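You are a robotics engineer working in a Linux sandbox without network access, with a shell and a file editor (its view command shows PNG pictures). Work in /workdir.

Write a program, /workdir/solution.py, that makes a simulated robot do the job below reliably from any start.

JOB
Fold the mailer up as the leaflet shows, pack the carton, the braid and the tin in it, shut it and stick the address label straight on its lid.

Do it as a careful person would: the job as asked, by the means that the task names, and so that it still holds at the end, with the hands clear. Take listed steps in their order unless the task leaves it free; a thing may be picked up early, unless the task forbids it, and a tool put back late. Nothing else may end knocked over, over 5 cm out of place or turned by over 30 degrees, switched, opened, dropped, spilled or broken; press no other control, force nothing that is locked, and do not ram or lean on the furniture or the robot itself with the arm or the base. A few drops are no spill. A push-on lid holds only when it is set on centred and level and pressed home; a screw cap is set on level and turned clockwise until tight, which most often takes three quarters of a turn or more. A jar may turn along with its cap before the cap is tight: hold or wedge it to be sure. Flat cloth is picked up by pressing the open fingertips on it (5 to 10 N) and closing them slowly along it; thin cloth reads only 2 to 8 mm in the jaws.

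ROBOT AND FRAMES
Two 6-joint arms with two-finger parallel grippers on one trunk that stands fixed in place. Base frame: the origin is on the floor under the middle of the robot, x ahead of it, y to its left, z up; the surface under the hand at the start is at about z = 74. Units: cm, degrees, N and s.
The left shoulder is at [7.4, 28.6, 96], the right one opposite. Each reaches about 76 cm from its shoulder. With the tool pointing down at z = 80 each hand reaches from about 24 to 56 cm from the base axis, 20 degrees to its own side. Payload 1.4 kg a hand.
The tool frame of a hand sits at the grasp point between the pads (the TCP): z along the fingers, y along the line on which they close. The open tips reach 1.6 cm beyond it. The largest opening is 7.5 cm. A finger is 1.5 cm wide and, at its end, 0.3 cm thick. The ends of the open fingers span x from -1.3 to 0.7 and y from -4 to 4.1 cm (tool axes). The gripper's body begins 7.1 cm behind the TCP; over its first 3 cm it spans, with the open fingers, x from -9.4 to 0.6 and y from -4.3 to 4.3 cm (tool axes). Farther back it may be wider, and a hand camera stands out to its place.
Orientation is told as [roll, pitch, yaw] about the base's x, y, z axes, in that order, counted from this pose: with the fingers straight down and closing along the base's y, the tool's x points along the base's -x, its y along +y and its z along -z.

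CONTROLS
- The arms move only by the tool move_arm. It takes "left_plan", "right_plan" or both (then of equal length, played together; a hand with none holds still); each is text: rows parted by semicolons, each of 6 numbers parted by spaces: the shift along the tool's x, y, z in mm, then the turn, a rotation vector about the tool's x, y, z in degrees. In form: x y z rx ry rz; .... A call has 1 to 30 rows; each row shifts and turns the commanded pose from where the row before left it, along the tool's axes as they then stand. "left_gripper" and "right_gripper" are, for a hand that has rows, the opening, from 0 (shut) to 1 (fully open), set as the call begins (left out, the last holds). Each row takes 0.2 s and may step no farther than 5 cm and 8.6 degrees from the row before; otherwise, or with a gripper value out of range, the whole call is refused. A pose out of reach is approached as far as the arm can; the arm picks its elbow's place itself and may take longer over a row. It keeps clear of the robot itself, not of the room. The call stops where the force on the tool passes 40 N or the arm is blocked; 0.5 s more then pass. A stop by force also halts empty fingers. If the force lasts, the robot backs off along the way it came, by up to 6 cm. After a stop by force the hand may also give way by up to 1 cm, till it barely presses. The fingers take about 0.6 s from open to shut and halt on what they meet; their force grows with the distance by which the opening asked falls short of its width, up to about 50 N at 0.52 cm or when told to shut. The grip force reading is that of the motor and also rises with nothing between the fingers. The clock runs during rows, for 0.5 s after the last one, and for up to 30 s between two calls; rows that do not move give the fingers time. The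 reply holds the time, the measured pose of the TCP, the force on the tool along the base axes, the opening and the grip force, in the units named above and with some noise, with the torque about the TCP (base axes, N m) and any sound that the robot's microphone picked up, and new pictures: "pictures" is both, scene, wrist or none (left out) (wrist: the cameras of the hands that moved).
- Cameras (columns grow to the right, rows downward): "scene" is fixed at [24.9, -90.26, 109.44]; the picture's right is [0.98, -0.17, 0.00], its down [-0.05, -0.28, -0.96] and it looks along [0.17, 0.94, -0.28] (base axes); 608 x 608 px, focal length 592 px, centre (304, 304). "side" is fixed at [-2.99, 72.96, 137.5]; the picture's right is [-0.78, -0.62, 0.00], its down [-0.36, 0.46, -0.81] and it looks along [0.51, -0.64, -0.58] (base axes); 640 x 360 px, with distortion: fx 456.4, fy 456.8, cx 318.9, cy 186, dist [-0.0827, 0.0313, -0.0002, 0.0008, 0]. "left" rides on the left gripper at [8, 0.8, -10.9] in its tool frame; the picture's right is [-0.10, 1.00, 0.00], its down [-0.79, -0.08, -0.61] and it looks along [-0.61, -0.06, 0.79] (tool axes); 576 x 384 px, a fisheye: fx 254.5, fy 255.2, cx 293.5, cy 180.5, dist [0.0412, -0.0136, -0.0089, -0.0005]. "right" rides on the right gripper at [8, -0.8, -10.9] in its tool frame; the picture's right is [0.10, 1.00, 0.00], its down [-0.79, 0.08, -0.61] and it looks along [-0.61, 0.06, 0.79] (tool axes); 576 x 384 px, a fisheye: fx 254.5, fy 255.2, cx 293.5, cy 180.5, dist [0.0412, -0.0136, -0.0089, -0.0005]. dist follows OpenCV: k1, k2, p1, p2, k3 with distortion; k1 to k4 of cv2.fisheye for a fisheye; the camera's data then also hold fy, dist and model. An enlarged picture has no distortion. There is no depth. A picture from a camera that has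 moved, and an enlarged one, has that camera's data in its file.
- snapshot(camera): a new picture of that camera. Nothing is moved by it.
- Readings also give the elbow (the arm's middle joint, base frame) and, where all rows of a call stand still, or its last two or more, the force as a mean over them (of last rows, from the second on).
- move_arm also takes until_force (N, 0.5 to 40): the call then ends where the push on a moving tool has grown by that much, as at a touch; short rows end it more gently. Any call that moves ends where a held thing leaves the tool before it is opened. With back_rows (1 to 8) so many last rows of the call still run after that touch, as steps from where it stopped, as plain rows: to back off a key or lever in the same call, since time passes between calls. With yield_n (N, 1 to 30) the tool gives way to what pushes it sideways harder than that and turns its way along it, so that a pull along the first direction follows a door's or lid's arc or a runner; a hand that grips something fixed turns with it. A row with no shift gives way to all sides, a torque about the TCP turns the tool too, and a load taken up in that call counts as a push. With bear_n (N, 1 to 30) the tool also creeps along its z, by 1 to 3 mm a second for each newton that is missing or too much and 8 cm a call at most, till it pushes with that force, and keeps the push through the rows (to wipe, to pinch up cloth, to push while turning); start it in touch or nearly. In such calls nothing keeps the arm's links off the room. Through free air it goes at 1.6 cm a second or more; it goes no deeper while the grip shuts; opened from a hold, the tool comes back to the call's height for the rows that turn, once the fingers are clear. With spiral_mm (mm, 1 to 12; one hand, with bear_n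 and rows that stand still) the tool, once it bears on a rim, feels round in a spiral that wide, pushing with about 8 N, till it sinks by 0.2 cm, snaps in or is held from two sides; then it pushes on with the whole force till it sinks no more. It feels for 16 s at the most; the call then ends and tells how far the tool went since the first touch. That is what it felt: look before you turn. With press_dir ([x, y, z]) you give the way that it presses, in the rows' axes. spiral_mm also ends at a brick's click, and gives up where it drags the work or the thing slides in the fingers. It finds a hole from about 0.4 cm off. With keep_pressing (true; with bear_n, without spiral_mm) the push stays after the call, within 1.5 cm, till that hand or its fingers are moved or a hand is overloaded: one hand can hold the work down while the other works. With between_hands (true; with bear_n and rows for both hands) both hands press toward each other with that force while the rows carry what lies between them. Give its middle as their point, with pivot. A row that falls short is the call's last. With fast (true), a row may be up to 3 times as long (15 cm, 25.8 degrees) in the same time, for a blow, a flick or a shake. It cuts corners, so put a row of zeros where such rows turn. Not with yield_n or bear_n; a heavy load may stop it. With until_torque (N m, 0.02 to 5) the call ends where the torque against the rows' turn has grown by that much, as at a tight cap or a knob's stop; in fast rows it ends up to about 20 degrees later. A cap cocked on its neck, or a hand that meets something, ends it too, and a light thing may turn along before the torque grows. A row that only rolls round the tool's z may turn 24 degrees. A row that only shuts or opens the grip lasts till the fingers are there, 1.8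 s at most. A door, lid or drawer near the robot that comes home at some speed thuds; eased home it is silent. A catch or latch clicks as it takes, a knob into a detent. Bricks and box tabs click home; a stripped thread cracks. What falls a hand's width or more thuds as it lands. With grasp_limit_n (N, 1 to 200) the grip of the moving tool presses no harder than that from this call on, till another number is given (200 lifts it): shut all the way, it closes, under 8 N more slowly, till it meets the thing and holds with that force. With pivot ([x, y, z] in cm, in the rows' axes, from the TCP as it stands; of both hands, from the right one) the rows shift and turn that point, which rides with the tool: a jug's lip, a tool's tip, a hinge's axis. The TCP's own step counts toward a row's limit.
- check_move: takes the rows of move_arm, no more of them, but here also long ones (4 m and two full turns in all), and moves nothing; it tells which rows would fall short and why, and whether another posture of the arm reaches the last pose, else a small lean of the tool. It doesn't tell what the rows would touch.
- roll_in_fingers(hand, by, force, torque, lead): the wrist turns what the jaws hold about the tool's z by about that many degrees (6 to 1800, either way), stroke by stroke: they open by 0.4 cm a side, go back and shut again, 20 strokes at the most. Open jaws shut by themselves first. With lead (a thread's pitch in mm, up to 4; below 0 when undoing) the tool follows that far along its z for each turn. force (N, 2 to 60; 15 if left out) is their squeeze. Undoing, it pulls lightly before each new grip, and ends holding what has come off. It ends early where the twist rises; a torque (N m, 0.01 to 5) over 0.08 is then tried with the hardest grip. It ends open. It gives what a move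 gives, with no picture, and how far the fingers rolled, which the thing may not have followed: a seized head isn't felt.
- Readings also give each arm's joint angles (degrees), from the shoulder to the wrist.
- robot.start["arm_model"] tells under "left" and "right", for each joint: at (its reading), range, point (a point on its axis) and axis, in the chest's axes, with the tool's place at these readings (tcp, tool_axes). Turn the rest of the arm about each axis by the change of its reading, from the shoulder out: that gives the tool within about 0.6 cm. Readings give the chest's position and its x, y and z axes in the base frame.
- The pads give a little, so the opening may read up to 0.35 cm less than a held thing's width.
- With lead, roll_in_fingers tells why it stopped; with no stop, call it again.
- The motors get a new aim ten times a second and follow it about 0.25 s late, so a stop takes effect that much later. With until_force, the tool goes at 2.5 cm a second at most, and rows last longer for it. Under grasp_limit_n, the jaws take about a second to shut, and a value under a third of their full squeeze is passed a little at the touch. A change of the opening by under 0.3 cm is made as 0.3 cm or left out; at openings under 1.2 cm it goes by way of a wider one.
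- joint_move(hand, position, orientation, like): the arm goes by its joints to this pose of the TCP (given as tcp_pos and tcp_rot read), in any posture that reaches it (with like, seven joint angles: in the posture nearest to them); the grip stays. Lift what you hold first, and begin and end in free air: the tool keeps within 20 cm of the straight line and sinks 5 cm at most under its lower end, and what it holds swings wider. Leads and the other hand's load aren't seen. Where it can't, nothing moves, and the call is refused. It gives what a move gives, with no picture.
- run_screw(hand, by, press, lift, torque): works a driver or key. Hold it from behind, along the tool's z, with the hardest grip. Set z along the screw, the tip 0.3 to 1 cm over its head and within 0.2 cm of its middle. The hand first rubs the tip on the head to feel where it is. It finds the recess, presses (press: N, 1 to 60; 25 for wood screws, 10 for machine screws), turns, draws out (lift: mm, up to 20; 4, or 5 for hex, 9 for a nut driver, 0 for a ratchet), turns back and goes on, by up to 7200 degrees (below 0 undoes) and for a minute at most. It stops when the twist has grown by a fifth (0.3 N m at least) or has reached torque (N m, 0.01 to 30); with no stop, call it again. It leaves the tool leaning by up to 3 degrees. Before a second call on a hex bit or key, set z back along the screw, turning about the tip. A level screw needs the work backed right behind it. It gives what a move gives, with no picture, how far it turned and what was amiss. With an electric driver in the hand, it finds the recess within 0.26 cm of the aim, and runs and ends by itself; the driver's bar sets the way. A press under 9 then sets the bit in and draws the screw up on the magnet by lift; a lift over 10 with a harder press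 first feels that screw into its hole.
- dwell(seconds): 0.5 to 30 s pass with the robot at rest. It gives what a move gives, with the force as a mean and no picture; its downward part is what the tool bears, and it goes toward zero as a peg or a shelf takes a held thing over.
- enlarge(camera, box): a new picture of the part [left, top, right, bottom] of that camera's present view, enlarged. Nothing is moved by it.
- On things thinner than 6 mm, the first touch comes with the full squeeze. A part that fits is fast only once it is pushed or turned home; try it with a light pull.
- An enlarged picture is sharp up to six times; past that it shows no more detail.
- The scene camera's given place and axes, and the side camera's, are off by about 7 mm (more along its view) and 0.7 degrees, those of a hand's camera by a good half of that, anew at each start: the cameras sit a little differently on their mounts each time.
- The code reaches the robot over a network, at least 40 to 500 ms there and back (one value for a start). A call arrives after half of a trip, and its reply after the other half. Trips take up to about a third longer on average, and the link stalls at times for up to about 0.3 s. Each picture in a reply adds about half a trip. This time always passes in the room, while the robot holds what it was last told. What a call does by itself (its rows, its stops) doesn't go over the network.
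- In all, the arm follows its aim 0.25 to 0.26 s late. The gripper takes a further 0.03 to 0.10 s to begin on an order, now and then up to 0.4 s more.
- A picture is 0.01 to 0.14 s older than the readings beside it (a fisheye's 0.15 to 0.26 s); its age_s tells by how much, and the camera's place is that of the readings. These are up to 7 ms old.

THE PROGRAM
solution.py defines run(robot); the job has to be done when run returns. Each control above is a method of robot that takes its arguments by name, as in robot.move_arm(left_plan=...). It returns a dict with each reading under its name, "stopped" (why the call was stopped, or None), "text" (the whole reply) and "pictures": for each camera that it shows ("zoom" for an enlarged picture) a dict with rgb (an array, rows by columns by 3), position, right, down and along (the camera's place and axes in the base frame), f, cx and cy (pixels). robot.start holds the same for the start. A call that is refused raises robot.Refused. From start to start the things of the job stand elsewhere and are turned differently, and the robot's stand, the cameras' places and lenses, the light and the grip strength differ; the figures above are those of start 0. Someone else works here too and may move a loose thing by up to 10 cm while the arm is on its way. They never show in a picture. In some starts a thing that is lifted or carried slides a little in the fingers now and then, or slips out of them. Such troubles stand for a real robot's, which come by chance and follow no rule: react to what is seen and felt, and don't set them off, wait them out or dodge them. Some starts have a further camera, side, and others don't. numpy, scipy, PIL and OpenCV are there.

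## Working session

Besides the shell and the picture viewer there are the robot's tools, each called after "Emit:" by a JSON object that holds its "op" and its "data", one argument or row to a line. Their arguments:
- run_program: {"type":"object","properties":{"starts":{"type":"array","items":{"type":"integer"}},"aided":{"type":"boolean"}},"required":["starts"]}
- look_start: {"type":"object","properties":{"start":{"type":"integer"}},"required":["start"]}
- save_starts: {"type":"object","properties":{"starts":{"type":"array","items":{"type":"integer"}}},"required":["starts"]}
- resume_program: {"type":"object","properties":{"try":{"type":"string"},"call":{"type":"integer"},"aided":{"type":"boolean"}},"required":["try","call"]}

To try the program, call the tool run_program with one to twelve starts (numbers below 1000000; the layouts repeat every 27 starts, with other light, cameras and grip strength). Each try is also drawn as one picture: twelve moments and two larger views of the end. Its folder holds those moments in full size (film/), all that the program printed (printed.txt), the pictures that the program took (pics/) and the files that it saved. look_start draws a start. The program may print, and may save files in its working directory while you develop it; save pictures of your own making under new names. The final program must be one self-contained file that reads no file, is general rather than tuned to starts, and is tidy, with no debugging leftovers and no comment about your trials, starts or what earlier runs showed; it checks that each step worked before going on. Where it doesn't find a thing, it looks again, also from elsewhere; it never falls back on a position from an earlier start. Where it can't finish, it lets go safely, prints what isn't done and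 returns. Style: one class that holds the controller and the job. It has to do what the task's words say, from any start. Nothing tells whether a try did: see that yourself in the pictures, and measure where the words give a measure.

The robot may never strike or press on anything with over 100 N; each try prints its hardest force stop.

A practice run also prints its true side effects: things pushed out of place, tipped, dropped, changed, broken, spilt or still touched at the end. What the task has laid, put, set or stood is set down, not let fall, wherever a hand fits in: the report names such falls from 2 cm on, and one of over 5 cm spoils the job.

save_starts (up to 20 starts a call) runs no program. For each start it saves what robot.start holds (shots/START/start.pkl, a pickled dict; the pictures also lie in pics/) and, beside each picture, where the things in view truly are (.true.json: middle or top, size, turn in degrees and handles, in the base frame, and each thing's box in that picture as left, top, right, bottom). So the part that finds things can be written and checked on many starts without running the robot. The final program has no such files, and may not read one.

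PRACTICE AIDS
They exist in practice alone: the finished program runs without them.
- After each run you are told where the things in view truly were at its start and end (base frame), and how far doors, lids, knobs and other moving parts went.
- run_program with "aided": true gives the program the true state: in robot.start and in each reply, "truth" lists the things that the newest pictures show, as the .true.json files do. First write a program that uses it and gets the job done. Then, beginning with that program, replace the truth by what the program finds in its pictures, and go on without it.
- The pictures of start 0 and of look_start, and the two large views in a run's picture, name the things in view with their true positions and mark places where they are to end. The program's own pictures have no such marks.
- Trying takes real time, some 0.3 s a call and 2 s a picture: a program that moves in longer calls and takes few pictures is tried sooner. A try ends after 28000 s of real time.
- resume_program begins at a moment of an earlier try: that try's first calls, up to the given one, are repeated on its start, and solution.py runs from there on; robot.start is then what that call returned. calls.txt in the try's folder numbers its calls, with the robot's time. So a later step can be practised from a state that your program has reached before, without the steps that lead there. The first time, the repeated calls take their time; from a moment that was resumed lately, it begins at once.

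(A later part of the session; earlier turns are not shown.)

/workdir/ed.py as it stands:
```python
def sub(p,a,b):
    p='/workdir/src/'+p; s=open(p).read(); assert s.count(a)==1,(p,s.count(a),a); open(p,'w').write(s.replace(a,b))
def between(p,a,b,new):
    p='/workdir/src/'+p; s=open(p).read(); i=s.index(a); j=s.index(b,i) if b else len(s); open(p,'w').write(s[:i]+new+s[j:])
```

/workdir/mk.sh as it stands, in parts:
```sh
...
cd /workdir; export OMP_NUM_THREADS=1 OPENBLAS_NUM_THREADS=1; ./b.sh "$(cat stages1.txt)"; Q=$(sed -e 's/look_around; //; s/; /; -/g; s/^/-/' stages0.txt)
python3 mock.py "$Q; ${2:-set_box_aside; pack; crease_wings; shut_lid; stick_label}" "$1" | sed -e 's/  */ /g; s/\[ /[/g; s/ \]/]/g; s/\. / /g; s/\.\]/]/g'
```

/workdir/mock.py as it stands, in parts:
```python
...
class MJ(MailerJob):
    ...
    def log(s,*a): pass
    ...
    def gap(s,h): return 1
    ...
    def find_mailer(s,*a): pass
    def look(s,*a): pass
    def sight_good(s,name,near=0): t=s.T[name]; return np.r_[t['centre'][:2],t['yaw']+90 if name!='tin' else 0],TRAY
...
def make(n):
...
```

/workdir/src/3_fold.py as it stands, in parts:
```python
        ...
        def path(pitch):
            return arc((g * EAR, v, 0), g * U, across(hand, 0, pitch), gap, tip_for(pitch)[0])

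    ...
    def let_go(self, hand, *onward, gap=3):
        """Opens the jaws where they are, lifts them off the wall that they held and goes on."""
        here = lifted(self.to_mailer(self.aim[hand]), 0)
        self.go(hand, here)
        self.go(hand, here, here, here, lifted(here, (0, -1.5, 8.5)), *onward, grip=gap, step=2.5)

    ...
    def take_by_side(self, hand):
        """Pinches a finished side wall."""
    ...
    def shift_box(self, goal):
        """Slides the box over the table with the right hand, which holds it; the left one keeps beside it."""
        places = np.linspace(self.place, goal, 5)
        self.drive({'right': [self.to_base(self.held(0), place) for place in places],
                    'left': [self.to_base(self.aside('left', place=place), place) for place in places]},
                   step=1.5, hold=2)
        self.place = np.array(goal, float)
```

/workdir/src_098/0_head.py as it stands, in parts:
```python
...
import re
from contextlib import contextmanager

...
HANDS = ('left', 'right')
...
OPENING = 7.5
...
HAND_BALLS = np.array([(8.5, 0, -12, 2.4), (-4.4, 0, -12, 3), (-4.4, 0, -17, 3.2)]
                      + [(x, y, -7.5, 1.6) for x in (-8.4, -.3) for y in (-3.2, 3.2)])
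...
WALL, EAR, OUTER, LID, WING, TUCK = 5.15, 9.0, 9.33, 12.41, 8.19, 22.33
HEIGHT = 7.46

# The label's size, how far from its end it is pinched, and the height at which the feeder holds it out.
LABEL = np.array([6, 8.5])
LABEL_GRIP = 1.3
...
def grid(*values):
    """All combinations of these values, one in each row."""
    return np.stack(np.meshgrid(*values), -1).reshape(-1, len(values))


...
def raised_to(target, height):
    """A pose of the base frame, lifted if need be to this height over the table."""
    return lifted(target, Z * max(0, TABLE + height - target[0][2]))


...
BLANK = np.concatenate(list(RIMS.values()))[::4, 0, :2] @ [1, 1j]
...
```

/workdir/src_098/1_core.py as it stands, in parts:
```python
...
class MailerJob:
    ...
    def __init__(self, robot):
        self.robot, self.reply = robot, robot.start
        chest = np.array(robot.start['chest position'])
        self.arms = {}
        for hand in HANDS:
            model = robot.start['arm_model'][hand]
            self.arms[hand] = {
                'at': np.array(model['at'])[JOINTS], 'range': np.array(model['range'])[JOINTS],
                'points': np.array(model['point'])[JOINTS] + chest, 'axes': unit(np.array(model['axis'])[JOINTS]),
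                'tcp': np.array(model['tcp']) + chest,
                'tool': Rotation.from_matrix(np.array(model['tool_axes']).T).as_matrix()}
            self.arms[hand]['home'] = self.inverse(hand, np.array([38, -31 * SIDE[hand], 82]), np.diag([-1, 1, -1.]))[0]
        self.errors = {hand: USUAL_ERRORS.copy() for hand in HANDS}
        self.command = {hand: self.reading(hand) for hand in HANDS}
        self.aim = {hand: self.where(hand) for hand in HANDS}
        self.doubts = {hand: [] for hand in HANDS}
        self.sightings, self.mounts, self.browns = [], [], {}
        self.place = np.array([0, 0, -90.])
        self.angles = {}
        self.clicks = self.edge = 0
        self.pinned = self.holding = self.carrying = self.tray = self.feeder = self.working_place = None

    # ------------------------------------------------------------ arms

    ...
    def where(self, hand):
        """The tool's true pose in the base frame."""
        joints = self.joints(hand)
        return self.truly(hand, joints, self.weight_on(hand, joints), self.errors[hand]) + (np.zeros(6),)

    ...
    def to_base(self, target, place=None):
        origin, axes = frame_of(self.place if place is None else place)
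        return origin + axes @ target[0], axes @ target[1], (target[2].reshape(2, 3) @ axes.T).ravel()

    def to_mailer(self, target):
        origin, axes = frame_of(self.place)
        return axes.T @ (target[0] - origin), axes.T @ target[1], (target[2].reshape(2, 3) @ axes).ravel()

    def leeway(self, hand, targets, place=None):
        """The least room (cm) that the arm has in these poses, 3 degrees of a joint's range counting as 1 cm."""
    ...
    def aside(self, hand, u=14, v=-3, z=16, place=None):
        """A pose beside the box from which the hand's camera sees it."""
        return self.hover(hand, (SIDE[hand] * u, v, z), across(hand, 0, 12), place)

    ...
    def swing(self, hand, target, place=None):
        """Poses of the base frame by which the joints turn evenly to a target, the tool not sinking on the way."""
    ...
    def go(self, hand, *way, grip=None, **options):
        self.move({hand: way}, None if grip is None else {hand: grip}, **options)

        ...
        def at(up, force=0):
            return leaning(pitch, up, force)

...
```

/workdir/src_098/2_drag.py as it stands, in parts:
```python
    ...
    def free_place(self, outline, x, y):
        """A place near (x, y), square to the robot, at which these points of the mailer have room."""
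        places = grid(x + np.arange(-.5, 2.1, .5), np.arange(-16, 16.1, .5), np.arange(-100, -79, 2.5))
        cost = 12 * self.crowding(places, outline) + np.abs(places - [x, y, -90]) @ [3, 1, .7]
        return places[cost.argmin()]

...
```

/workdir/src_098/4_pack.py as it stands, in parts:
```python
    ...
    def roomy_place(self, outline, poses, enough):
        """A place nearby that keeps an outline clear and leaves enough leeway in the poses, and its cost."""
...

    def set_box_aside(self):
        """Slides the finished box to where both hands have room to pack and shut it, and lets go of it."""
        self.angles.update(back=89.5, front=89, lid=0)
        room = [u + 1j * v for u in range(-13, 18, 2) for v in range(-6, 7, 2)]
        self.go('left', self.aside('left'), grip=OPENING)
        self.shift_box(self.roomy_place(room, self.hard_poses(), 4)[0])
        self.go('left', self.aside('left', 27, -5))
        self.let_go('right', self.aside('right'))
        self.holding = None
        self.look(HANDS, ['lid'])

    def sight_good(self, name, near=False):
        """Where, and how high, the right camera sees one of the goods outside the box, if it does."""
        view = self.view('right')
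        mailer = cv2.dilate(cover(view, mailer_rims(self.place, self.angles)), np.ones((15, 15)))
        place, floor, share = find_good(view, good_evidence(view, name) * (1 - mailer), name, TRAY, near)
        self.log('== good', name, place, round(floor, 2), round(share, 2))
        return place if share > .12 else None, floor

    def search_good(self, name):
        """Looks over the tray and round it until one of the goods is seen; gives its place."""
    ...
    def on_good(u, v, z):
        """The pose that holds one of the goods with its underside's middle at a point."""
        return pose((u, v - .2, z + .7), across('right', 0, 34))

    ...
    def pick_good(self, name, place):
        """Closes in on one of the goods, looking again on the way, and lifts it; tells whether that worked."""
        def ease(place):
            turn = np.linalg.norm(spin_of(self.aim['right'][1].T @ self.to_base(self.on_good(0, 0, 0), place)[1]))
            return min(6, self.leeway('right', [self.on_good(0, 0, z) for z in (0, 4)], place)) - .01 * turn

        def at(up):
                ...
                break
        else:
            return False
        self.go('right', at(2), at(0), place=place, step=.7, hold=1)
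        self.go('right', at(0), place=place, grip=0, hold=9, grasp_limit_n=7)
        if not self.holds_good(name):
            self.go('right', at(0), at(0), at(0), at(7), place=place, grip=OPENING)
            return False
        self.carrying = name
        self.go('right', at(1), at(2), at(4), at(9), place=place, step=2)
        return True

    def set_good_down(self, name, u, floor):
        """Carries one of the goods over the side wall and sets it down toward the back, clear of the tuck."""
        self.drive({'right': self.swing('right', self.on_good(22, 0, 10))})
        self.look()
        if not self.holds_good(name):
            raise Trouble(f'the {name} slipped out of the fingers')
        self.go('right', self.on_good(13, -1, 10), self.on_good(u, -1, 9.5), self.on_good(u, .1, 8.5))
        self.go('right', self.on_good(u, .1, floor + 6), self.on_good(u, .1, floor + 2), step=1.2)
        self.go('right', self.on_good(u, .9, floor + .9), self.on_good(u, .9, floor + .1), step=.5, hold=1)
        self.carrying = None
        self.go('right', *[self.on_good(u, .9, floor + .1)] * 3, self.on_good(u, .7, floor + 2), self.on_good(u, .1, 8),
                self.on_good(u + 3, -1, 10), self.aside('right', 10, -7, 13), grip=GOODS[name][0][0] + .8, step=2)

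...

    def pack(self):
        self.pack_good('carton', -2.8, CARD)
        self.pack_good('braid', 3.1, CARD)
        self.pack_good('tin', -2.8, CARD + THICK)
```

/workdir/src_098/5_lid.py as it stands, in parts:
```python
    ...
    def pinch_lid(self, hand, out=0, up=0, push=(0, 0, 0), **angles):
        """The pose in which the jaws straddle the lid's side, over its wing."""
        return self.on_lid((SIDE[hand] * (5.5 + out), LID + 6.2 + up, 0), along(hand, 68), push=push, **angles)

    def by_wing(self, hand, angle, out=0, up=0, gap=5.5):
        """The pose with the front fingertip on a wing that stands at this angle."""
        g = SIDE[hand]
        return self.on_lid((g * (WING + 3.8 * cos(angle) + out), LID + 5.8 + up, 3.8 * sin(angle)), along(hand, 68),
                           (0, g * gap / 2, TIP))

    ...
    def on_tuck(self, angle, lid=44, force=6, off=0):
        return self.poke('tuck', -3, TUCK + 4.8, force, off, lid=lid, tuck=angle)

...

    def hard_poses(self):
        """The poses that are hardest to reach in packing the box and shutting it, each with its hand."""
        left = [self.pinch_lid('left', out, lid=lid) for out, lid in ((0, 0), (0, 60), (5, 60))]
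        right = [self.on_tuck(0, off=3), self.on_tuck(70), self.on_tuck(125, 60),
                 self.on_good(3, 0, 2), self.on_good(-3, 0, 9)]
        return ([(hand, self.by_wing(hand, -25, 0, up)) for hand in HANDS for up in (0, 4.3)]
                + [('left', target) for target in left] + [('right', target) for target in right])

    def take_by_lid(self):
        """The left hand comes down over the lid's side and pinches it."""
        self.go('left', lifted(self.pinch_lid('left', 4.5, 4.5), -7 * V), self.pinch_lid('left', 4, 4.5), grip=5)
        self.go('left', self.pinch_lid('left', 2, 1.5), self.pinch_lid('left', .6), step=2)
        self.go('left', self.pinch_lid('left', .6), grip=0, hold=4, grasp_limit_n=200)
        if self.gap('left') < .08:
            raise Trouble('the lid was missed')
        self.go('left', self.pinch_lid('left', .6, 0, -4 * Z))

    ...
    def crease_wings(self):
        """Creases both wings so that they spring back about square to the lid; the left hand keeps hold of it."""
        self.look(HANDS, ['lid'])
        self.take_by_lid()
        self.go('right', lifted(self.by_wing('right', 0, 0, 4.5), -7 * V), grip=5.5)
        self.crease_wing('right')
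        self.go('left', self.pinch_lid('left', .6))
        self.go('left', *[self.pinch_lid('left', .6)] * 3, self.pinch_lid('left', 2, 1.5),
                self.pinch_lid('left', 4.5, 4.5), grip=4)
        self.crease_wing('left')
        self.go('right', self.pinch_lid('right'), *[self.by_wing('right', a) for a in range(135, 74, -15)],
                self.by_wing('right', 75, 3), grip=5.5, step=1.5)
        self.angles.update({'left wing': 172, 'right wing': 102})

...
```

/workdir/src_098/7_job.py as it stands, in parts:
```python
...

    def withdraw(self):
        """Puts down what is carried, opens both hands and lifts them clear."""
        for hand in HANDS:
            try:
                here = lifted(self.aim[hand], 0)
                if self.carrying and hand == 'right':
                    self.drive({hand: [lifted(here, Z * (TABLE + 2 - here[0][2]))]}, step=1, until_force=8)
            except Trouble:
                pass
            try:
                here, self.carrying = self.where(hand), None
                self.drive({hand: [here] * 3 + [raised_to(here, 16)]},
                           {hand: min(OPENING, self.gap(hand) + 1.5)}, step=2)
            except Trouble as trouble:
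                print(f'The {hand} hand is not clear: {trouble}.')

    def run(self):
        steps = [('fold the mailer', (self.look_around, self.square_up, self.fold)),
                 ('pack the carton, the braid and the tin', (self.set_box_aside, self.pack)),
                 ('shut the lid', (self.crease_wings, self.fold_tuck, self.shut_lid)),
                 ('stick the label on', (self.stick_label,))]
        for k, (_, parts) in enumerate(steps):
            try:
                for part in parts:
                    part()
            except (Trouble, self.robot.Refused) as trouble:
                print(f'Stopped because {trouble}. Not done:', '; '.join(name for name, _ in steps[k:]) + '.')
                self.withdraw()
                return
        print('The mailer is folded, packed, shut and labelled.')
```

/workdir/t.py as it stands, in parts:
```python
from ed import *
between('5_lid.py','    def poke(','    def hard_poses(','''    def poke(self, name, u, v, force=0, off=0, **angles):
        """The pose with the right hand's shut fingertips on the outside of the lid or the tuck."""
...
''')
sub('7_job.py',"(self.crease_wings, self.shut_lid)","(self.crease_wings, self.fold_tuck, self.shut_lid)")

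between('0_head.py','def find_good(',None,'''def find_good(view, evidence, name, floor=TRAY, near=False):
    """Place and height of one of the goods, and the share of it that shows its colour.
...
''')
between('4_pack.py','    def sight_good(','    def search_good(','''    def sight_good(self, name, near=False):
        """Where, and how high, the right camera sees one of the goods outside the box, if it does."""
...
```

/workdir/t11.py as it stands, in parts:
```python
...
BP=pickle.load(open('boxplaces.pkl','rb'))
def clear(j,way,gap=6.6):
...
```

```bash
cd /workdir; export OMP_NUM_THREADS=1 OPENBLAS_NUM_THREADS=1; cat > /tmp/w.py <<'EOF'
import sys; sys.path.insert(0,'/workdir')
from ed import *
P='4_pack.py'
between(P,"    def set_box_aside(self):","    def sight_good(self",'''    def move_box(self, outline, poses):
        """Slides the open box to where an outline is clear and the hands have room for the poses, and lets go of it."""
        goal = self.roomy_place(outline, poses, 4)[0]
        self.log('== box', goal)
        if self.holding or (goal != self.place).any():
            if not self.holding:
                self.take_by_side('right')
            self.go('left', self.aside('left'), grip=OPENING)
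            self.shift_box(goal)
            self.go('left', self.aside('left', 27, -5))
            self.let_go('right', self.aside('right'))
            self.holding = None
            self.look(HANDS, ['lid'])

    def room_from_box(self, target):
        """How far a hand in this pose of the base frame keeps from the open box, leaving its fingers aside."""
        tcp, tool, _ = self.to_mailer(target)
        outside = np.abs((tcp + HAND_BALLS[:, :3] @ tool.T)[:, None] - OPEN_BOX[:, 0]) - OPEN_BOX[:, 1]
        return (np.linalg.norm(outside.clip(0), axis=2).min(1) - HAND_BALLS[:, 3]).min()

''')
sub('0_head.py',"""HEIGHT = 7.46
""","""HEIGHT = 7.46
# Blocks (middle and half size) that stand for the open box: its body, its lid with the wings, and the tuck.
OPEN_BOX = np.array([[(0, 0, 3.8), (9.5, 5.3, 3.8)], [(0, 5.2, 12), (14.5, .3, 4.5)], [(0, 5.2, 20), (8, .3, 4)]])
""")
sub(P,"""            return min(6, self.leeway('right', [self.on_good(0, 0, z) for z in (0, 4)], place)) - .01 * turn
""","""            room = min(self.room_from_box(self.to_base(self.on_good(0, 0, z), place)) for z in (0, 9))
            return min(6, room + 1, self.leeway('right', [self.on_good(0, 0, z) for z in (0, 4)], place)) - .01 * turn
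""")
sub(P,"""    def pack(self):
""","""    def pack(self):
        \"\"\"Sets the box well away from the tray, as the hand's camera stands far out in picking, and fills it.\"\"\"
        self.angles.update(back=89.5, front=89, lid=0)
        room = [u + 1j * v for v in range(-6, 9, 2) for u in range(-13, 28 if v > 0 else 22, 2)]
        self.move_box(room, [('right', self.on_good(*point)) for point in ((3, 0, 2), (-3, 1, 0), (-3, 0, 9))])
""")
L='5_lid.py'
between(L,"    def hard_poses(self):","    def take_by_lid(self)",'''    def make_room_for_lid(self):
        """Brings the box to where the hands best reach the hardest poses of shutting it."""
        poses = [(hand, self.by_wing(hand, -25, 0, up)) for hand in HANDS for up in (0, 4.3)]
        poses += [('left', self.pinch_lid('left', out, lid=lid)) for out, lid in ((0, 0), (0, 60), (5, 60))]
        poses += [('right', target) for target in (self.on_tuck(0, off=3), self.on_tuck(70), self.on_tuck(125, 60))]
        self.look(HANDS, ['lid'])
        self.move_box([u + 1j * v for u in range(-13, 18, 2) for v in range(-6, 7, 2)], poses)

''')
sub(L,"""        self.look(HANDS, ['lid'])
        self.take_by_lid()
""","""        self.take_by_lid()
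""")
sub('7_job.py',"(self.set_box_aside, self.pack)","(self.pack,)")
sub('7_job.py',"(self.crease_wings,","(self.make_room_for_lid, self.crease_wings,")
EOF
python3 /tmp/w.py; sed -i 's/set_box_aside; pack; /pack; make_room_for_lid; /' stages1.txt; ./b.sh "$(cat stages1.txt)"; cat > t12.py <<'E'
from t11 import *
for n in eval(sys.argv[1]):
    j=make(n); j.place=np.r_[j.free_place(np.r_[BLANK,[u+1j*v for u in (-23,19) for v in range(-10,17,2)]],39,0)]
    j.place=p0=j.free_place([u + 1j * v for u in range(-37, 13, 2) for v in range(-8, 7, 2)],38.5,0)
    j.angles=dict(BP[n][1]); j.drive({'right':j.swing('right',j.aside('right'))}); j.take_by_side('right')
    res=[]; ways=[]
    od=j.drive
    def drive(w,*a,**k):
        if 'right' in w: ways.append([j.aim['right']]+list(w['right']))
        od(w,*a,**k)
    j.drive=drive
    def pg(name,u,fl):
        if name not in j.T: return
        pl=j.search_good(name); ways.clear(); j.pick_good(name,pl); j.drive({'right': j.swing('right', j.on_good(22, 0, 10))}); j.carrying=None
        cs=[clear(j,w) for w in ways]; k=int(np.argmin([float(c.split()[0]) for c in cs])); res.append(f'{name[0]} {cs[k]}#{k}')
    j.pack_good=pg; j.pack(); p1=j.place
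    j.drive({'right':j.swing('right',j.aside('right',15,-6))}); j.make_room_for_lid()
    print(n,p0,j.note.replace('  ',' '),*res,flush=True)
E
python3 t12.py "range(27)" | sed -e 's/  */ /g; s/\[ /[/g; s/ \]/]/g; s/\. / /g; s/\.\]/]/g'
```

```text
0 [38.5 -3 -90] <[36 8 -92] 0.7 0s> <[40.5 4 -92] 0.6 1s> c 5.8 f1- wing@12/12#5 b 5.8 f1- wing@12/12#5 t 5.3 f1- wing@9/11#5
1 [38.5 0 -90] <[38.5 0 -90] 0.0 0s> <[40.5 0 -96] 0.4 0s> c 3.6 cam- wing@7/16#5 b 3.2 cam- wing@6/21#5 t 5.8 f1- wing@9/9#5
2 [38.5 -2.5 -90] <[40.5 8 -88] 0.7 0s> <[43.5 6 -88] 0.4 0s> c 5.8 f1- wing@14/14#5 b 5.8 f1- wing@14/14#5 t 5.8 f1- wing@12/12#5
3 [38.5 -3 -90] <[39 4 -88] 0.6 0s> <[40.5 4 -92] 0.4 0s> c 5.8 f1- wing@18/18#5 b 5.8 f1- wing@21/21#5 t 5.8 f1- wing@9/9#5
4 [38.5 0 -82.5] <[40.5 6 -84] 0.6 0s> <[42 2 -92] 0.6 1s> c 5.8 f1- wing@18/18#5 b 5.8 f1- wing@16/16#5 t 5.4 f1- wing@14/15#5
5 [38.5 -9 -90] <[36 -8 -108] 0.7 0s> <[36 -10 -108] 0.4 0s> c 0.2 f1- wing@6/12#5 b 2.8 f1- wing@6/12#5 t 4.1 f1- wing@11/14#5
6 [38.5 -1 -85] <[39 6 -84] 0.5 0s> <[40.5 0 -96] 0.7 1s> c 5.8 f1- wing@21/21#5 b 5.8 f1- wing@18/18#5 t 5.8 f1- wing@11/11#5
7 [38.5 -8 -90] <[39 4 -92] 0.7 0s> <[39 2 -96] 0.4 0s> c 4.6 cam- wing@17/17#0 b 5.8 f1- wing@20/20#5 t 5.8 f1- wing@13/13#5
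8 [38 -0.5 -80] <[38 -0.5 -80] 0.0 0s> <[37.5 -10 -100] 0.9 2s> c 5.8 f1- wing@18/18#5 b 5.8 f1- wing@21/21#5 t 5.8 f1- wing@15/15#5
9 [38 0 -82.5] <[38 0 -82.5] 0.0 0s> <[37.5 -6 -104] 0.8 2s> c 5.8 f1- wing@18/18#5 b 5.8 f1- wing@21/21#5 t 5.8 f1- wing@12/12#5
10 [38.5 0 -90] <[36 0 -104] 0.6 0s> <[36 -4 -104] 0.4 0s> c 2.9 f1- wing@10/20#5 b 1.3 f1- wing@12/18#5 t 0.5 f1- wing@15/21#5
11 [38 0 -90] <[38 0 -90] 0.0 0s> <[40.5 -6 -96] 0.6 1s> c 5.8 f1- wing@18/18#5 b 5.8 f1- wing@18/18#5 t 5.7 f1- wing@15/16#5
12 [38.5 -12.5 -90] <[39 -6 -88] 0.5 0s> <[40.5 -6 -96] 0.5 0s> c 5.8 f1- wing@21/21#5 b 5.8 f1- wing@21/21#5 t 5.8 f1- wing@9/9#5
13 [38.5 -13 -90] <[39 -2 -92] 0.7 0s> <[40.5 -6 -96] 0.5 1s> c 5.8 f1- wing@21/21#5 b 5.8 f1- wing@18/18#5 t 5.6 f1- wing@11/12#5
14 [38.5 0 -90] <[36 0 -96] 0.5 0s> <[40.5 0 -96] 0.4 0s> c 5.7 f1- wing@13/14#5 b 4.8 f1- wing@9/12#5 t 2.8 f1- wing@6/12#5
15 [38.5 0 -90] <[39 6 -88] 0.5 0s> <[43.5 6 -88] 0.4 0s> c 2.8 cam- wing@7/20#5 b 5.7 f1- wing@16/19#5 t 5.8 f1- wing@8/8#5
16 [38 0 -85] <[38 0 -85] 0.0 0s> <[37.5 -6 -104] 0.8 2s> c 5.0 f1- wing@16/20#5 b 5.7 f1- wing@17/18#5 t 5.8 f1- wing@12/12#5
17 [38.5 -6 -80] <[37.5 0 -84] 0.6 0s> <[40.5 -8 -96] 0.8 2s> c 5.8 f1- wing@14/14#5 b 5.8 f1- wing@14/14#5 t 5.7 f1- wing@18/19#5
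18 [38.5 0 -90] <[39 12 -92] 0.7 0s> <[40.5 4 -92] 0.6 1s> c 5.8 f1- wing@20/20#5 b 5.8 f1- wing@18/18#5 t 5.4 f1- wing@12/13#5
19 [38.5 0 -85] <[38.5 0 -85] 0.0 0s> <[39 -4 -100] 0.7 1s> c 5.8 f1- wing@16/16#5 b 5.8 f1- wing@16/16#5 t 5.8 f1- wing@16/16#5
20 [38.5 -0.5 -90] <[39 2 -92] 0.4 0s> <[39 2 -96] 0.4 0s> c 5.8 f1- wing@18/18#5 b 5.7 f1- wing@18/20#5 t 5.2 f1- wing@13/15#5
21 [38.5 -5.5 -90] <[39 10 -88] 0.8 0s> <[39 2 -96] 0.7 1s> c 5.8 f1- wing@20/20#5 b 5.8 f1- wing@18/18#5 t 5.8 f1- wing@11/11#5
22 [38 -6 -80] <[38 -6 -80] 0.0 0s> <[37.5 -12 -100] 0.8 1s> c 5.8 f1- wing@27/27#5 b 5.8 f1- wing@14/14#5 t 5.8 f1- wing@18/18#5
23 [38.5 0 -90] <[39 10 -88] 0.6 0s> <[43.5 6 -88] 0.6 1s> c 5.8 f1- wing@21/21#5 b 5.8 f1- wing@19/19#5 t 5.3 f1- wing@10/12#5
24 [38.5 0 -85] <[39 8 -84] 0.6 0s> <[39 2 -96] 0.7 1s> c 5.7 f1- wing@17/18#5 b 5.8 f1- wing@18/18#5 t 5.8 f1- wing@11/11#5
25 [38.5 0 -90] <[39 10 -88] 0.6 0s> <[43.5 6 -88] 0.6 1s> c 5.8 f1- wing@16/16#5 b 5.8 f1- wing@14/14#5 t 5.8 f1- wing@14/14#5
26 [38.5 -12.5 -90] <[39 -6 -92] 0.5 0s> <[40.5 -6 -96] 0.4 0s> c 5.8 f1- wing@21/21#5 b 5.7 cam- wing@16/16#0 t 5.8 f1- wing@10/10#5
```

```bash
cd /workdir; export OMP_NUM_THREADS=1 OPENBLAS_NUM_THREADS=1; cat > /tmp/w.py <<'EOF'
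import sys; sys.path.insert(0,'/workdir')
from ed import *
P='4_pack.py'
sub(P,"""        room = [u + 1j * v for v in range(-6, 9, 2) for u in range(-13, 28 if v > 0 else 22, 2)]
        self.move_box(room, [('right', self.on_good(*point)) for point in ((3, 0, 2), (-3, 1, 0), (-3, 0, 9))])
""","""        room = np.r_[grid(range(-13, 22, 2), range(-6, 7, 2)), grid(range(13, 28, 2), range(2, 21, 2))] @ [1, 1j]
        self.move_box(room, [('right', self.on_good(*point)) for point in ((3, 0, 2), (-3, 1, 0), (-3, 0, 9))])
""")
sub(P,"self.on_good(22, 0, 10)","self.on_good(24, -1, 10)")
sub('5_lid.py',"[u + 1j * v for u in range(-13, 18, 2) for v in range(-6, 7, 2)]","grid(range(-13, 18, 2), range(-6, 7, 2)) @ [1, 1j]")
EOF
python3 /tmp/w.py; ./b.sh "$(cat stages1.txt)"; sed -i 's/j.on_good(22, 0, 10)/j.on_good(24, -1, 10)/' t12.py; python3 t12.py "range(27)" | sed -e 's/  */ /g; s/\[ /[/g; s/ \]/]/g; s/\. / /g; s/\.\]/]/g; s/ [0-9]s>/>/g; s/ [cbt] [5-9]\.[0-9] [a-z0-9]*- wing@[0-9]*\/[0-9]*#[0-9]//g'
```

```text
0 [38.5 -3 -90] <[39 12 -92] 0.8> <[40.5 4 -92] 0.6>
1 [38.5 0 -90] <[38.5 0 -90] 0.0> <[40.5 0 -96] 0.4> c 4.6 cam- wing@6/16#5 b 3.9 cam- wing@6/21#5
2 [38.5 -2.5 -90] <[40.5 8 -88] 0.7> <[43.5 6 -88] 0.4>
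3 [38.5 -3 -90] <[39 4 -88] 0.6> <[40.5 4 -92] 0.4>
4 [38.5 0 -82.5] <[40.5 6 -84] 0.6> <[42 2 -92] 0.6>
5 [38.5 -9 -90] <[39 6 -88] 0.8> <[40.5 -2 -96] 0.7>
6 [38.5 -1 -85] <[39 6 -84] 0.5> <[40.5 0 -96] 0.7>
7 [38.5 -8 -90] <[39 4 -88] 0.7> <[39 2 -96] 0.5>
8 [38 -0.5 -80] <[38 -0.5 -80] 0.0> <[37.5 -10 -100] 0.9>
9 [38 0 -82.5] <[38 0 -82.5] 0.0> <[37.5 -6 -104] 0.8>
10 [38.5 0 -90] <[40.5 12 -88] 0.8> <[40.5 4 -92] 0.6>
11 [38 0 -90] <[38 0 -90] 0.0> <[40.5 -6 -96] 0.6>
12 [38.5 -12.5 -90] <[39 -6 -88] 0.5> <[40.5 -6 -96] 0.5>
13 [38.5 -13 -90] <[39 -2 -92] 0.7> <[40.5 -6 -96] 0.5>
14 [38.5 0 -90] <[39 10 -92] 0.6> <[40.5 0 -96] 0.7>
15 [38.5 0 -90] <[39 6 -88] 0.5> <[43.5 6 -88] 0.4> c 3.6 cam- wing@6/16#5
16 [38 0 -85] <[38 0 -85] 0.0> <[37.5 -6 -104] 0.8>
17 [38.5 -6 -80] <[37.5 0 -84] 0.6> <[40.5 -8 -96] 0.8>
18 [38.5 0 -90] <[39 12 -88] 0.7> <[43.5 6 -88] 0.6>
19 [38.5 0 -85] <[38.5 0 -85] 0.0> <[39 -4 -100] 0.7>
20 [38.5 -0.5 -90] <[39 0 -84] 0.4> <[40.5 0 -96] 0.5>
21 [38.5 -5.5 -90] <[39 10 -88] 0.8> <[39 2 -96] 0.7>
22 [38 -6 -80] <[38 -6 -80] 0.0> <[37.5 -12 -100] 0.8>
23 [38.5 0 -90] <[39 10 -84] 0.7> <[43.5 6 -88] 0.6>
24 [38.5 0 -85] <[39 8 -84] 0.6> <[39 2 -96] 0.7>
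25 [38.5 0 -90] <[39 10 -88] 0.6> <[43.5 6 -88] 0.6>
26 [38.5 -12.5 -90] <[39 -8 -84] 0.5> <[40.5 -8 -96] 0.5> c 7.2 cam-outer@3/3#2
```

```bash
cd /workdir; export OMP_NUM_THREADS=1 OPENBLAS_NUM_THREADS=1; cat > /tmp/w.py <<'EOF'
import sys; sys.path.insert(0,'/workdir')
from ed import *
P='4_pack.py'
sub(P,"""        self.carrying = name
""","""        self.carrying, self.way_back = name, [self.to_base(at(up), place) for up in (9, 2, 0)]
""")
sub('1_core.py',"""        self.pinned = self.holding = self.carrying = self.tray = self.feeder = self.working_place = None
""","""        self.tray = self.feeder = self.working_place = None
        self.pinned = self.holding = self.carrying = self.way_back = None
""")
between('7_job.py',"    def withdraw(self):","    def run(self):",'''    def withdraw(self):
        """Puts back what is carried, opens both hands and lifts them clear."""
        if self.carrying:
            with suppress(Trouble):
                self.drive({'right': self.swing('right', self.to_mailer(self.way_back[0]))})
                self.drive({'right': self.way_back}, step=1, hold=1)
            self.carrying = None
        for hand in HANDS:
            try:
                here = self.where(hand)
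                self.drive({hand: [here] * 3 + [raised_to(here, 16)]},
                           {hand: min(OPENING, self.gap(hand) + 1.5)}, step=2)
            except Trouble as trouble:
                print(f'The {hand} hand is not clear: {trouble}.')

''')
sub('0_head.py',"from contextlib import contextmanager","from contextlib import contextmanager, suppress")
EOF
python3 /tmp/w.py; sed -i 's/set_box_aside; pack; crease_wings; shut_lid/pack; make_room_for_lid; crease_wings; fold_tuck; shut_lid/' mk.sh; sed -i "s/    def look(s,\*a): pass/    def look(s,hands=HANDS,creases=()):\n        for c in creases:\n            if c=='back': s.angles[c]+=1\n            if 'front ear' in c: s.angles[c]=94/" mock.py; ./mk.sh "[0,10,18,5,14,21,2,25]"; grep -n "set_box_aside\|'pack'" sm.py | head
```

```text
0 [39.4 4.97 -90.5] [pack] box:0.9(rf2-right outer@move_box:1470) [make_room_for_lid] box:0.9(rf2-right outer@take_by_side:1420) [fold_tuck] box:0.9(lf2-lid@fold_tuck:1681) hands:-0.2(f2-f2@fold_tuck:1690) [stick_label] joint:1.1(l5@pick_label:1793) hands:1.1(plate-plate@lay_label:1818) <[39 12 -92] 0.8 0s> <[40.5 4 -92] 0.6 1s> L(8, 45, -1) 1s t=588
10 [38.6 9.1 -94] [pack] box:0.9(rf2-right inner@move_box:1470) [make_room_for_lid] box:0.9(rf2-right inner@take_by_side:1420) [fold_tuck] box:0.9(lf2-lid@fold_tuck:1681) hands:-0.2(f1-f2@fold_tuck:1690) <[40.5 12 -88] 0.8 0s> <[40.5 4 -92] 0.6 1s> L(0, 45, 1)[40.5 4 -108] 1s t=635
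18 [38.6 9.1 -94] [pack] box:0.9(rf1-right outer@move_box:1468) [make_room_for_lid] box:0.9(rf2-right inner@move_box:1470) [fold_tuck] box:0.9(lf2-left wing@fold_tuck:1681) hands:-0.1(f1-f2@fold_tuck:1690) <[39 12 -88] 0.7 0s> <[43.5 6 -88] 0.6 1s> L(0, 45, 1)[43.5 6 -104] 1s t=626
5 [38.6 2.6 -87] [pack] box:0.9(rf1-right front ear@move_box:1468) [make_room_for_lid] box:0.9(rf2-right inner@move_box:1470) [fold_tuck] box:0.9(lf2-tuck@fold_tuck:1681) hands:-0.2(f1-f2@fold_tuck:1690) <[39 6 -88] 0.8 0s> <[40.5 -2 -96] 0.7 2s> L(0, 45, 1)[42 -2 -112] 2s t=620
14 [38.6 1.1 -90.65] [pack] box:0.9(rf1-right front ear@move_box:1468) [make_room_for_lid] box:0.9(rf2-right back ear@move_box:1470) [fold_tuck] box:0.9(lf2-lid@fold_tuck:1681) hands:-0.2(f2-f2@fold_tuck:1690) <[39 10 -92] 0.6 0s> <[40.5 0 -96] 0.7 2s> L(0, 45, -1) 0s t=576
21 [38.6 7.8 -86] [pack] box:0.9(rf1-right inner@move_box:1468) [make_room_for_lid] box:0.9(rf2-right inner@take_by_side:1420) [fold_tuck] box:0.9(lf2-left wing@fold_tuck:1681) hands:-0.2(f2-f2@fold_tuck:1690) <[39 10 -88] 0.8 0s> <[39 2 -96] 0.7 1s> L(0, 45, 1)[39 2 -112] 1s t=625
2 [38.7 9.4 -94] [pack] box:0.9(rf2-right back ear@move_box:1470) [make_room_for_lid] box:0.9(rf2-right back ear@take_by_side:1420) [fold_tuck] box:0.9(lf2-lid@fold_tuck:1681) hands:-0.1(f1-f2@fold_tuck:1690) [stick_label] hands:1.1(plate-plate@lay_label:1818) <[40.5 8 -88] 0.7 0s> <[43.5 6 -88] 0.4 0s> L(8, 45, -1) 0s t=611
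25 [38.6 9.6 -94] [pack] box:0.9(rf2-right inner@move_box:1470) [make_room_for_lid] box:0.9(rf2-right inner@move_box:1470) [fold_tuck] box:0.9(lf2-left wing@fold_tuck:1681) hands:-0.1(f1-f2@fold_tuck:1690) <[39 10 -88] 0.6 0s> <[43.5 6 -88] 0.6 1s> L(0, 45, -1) 0s t=604
```

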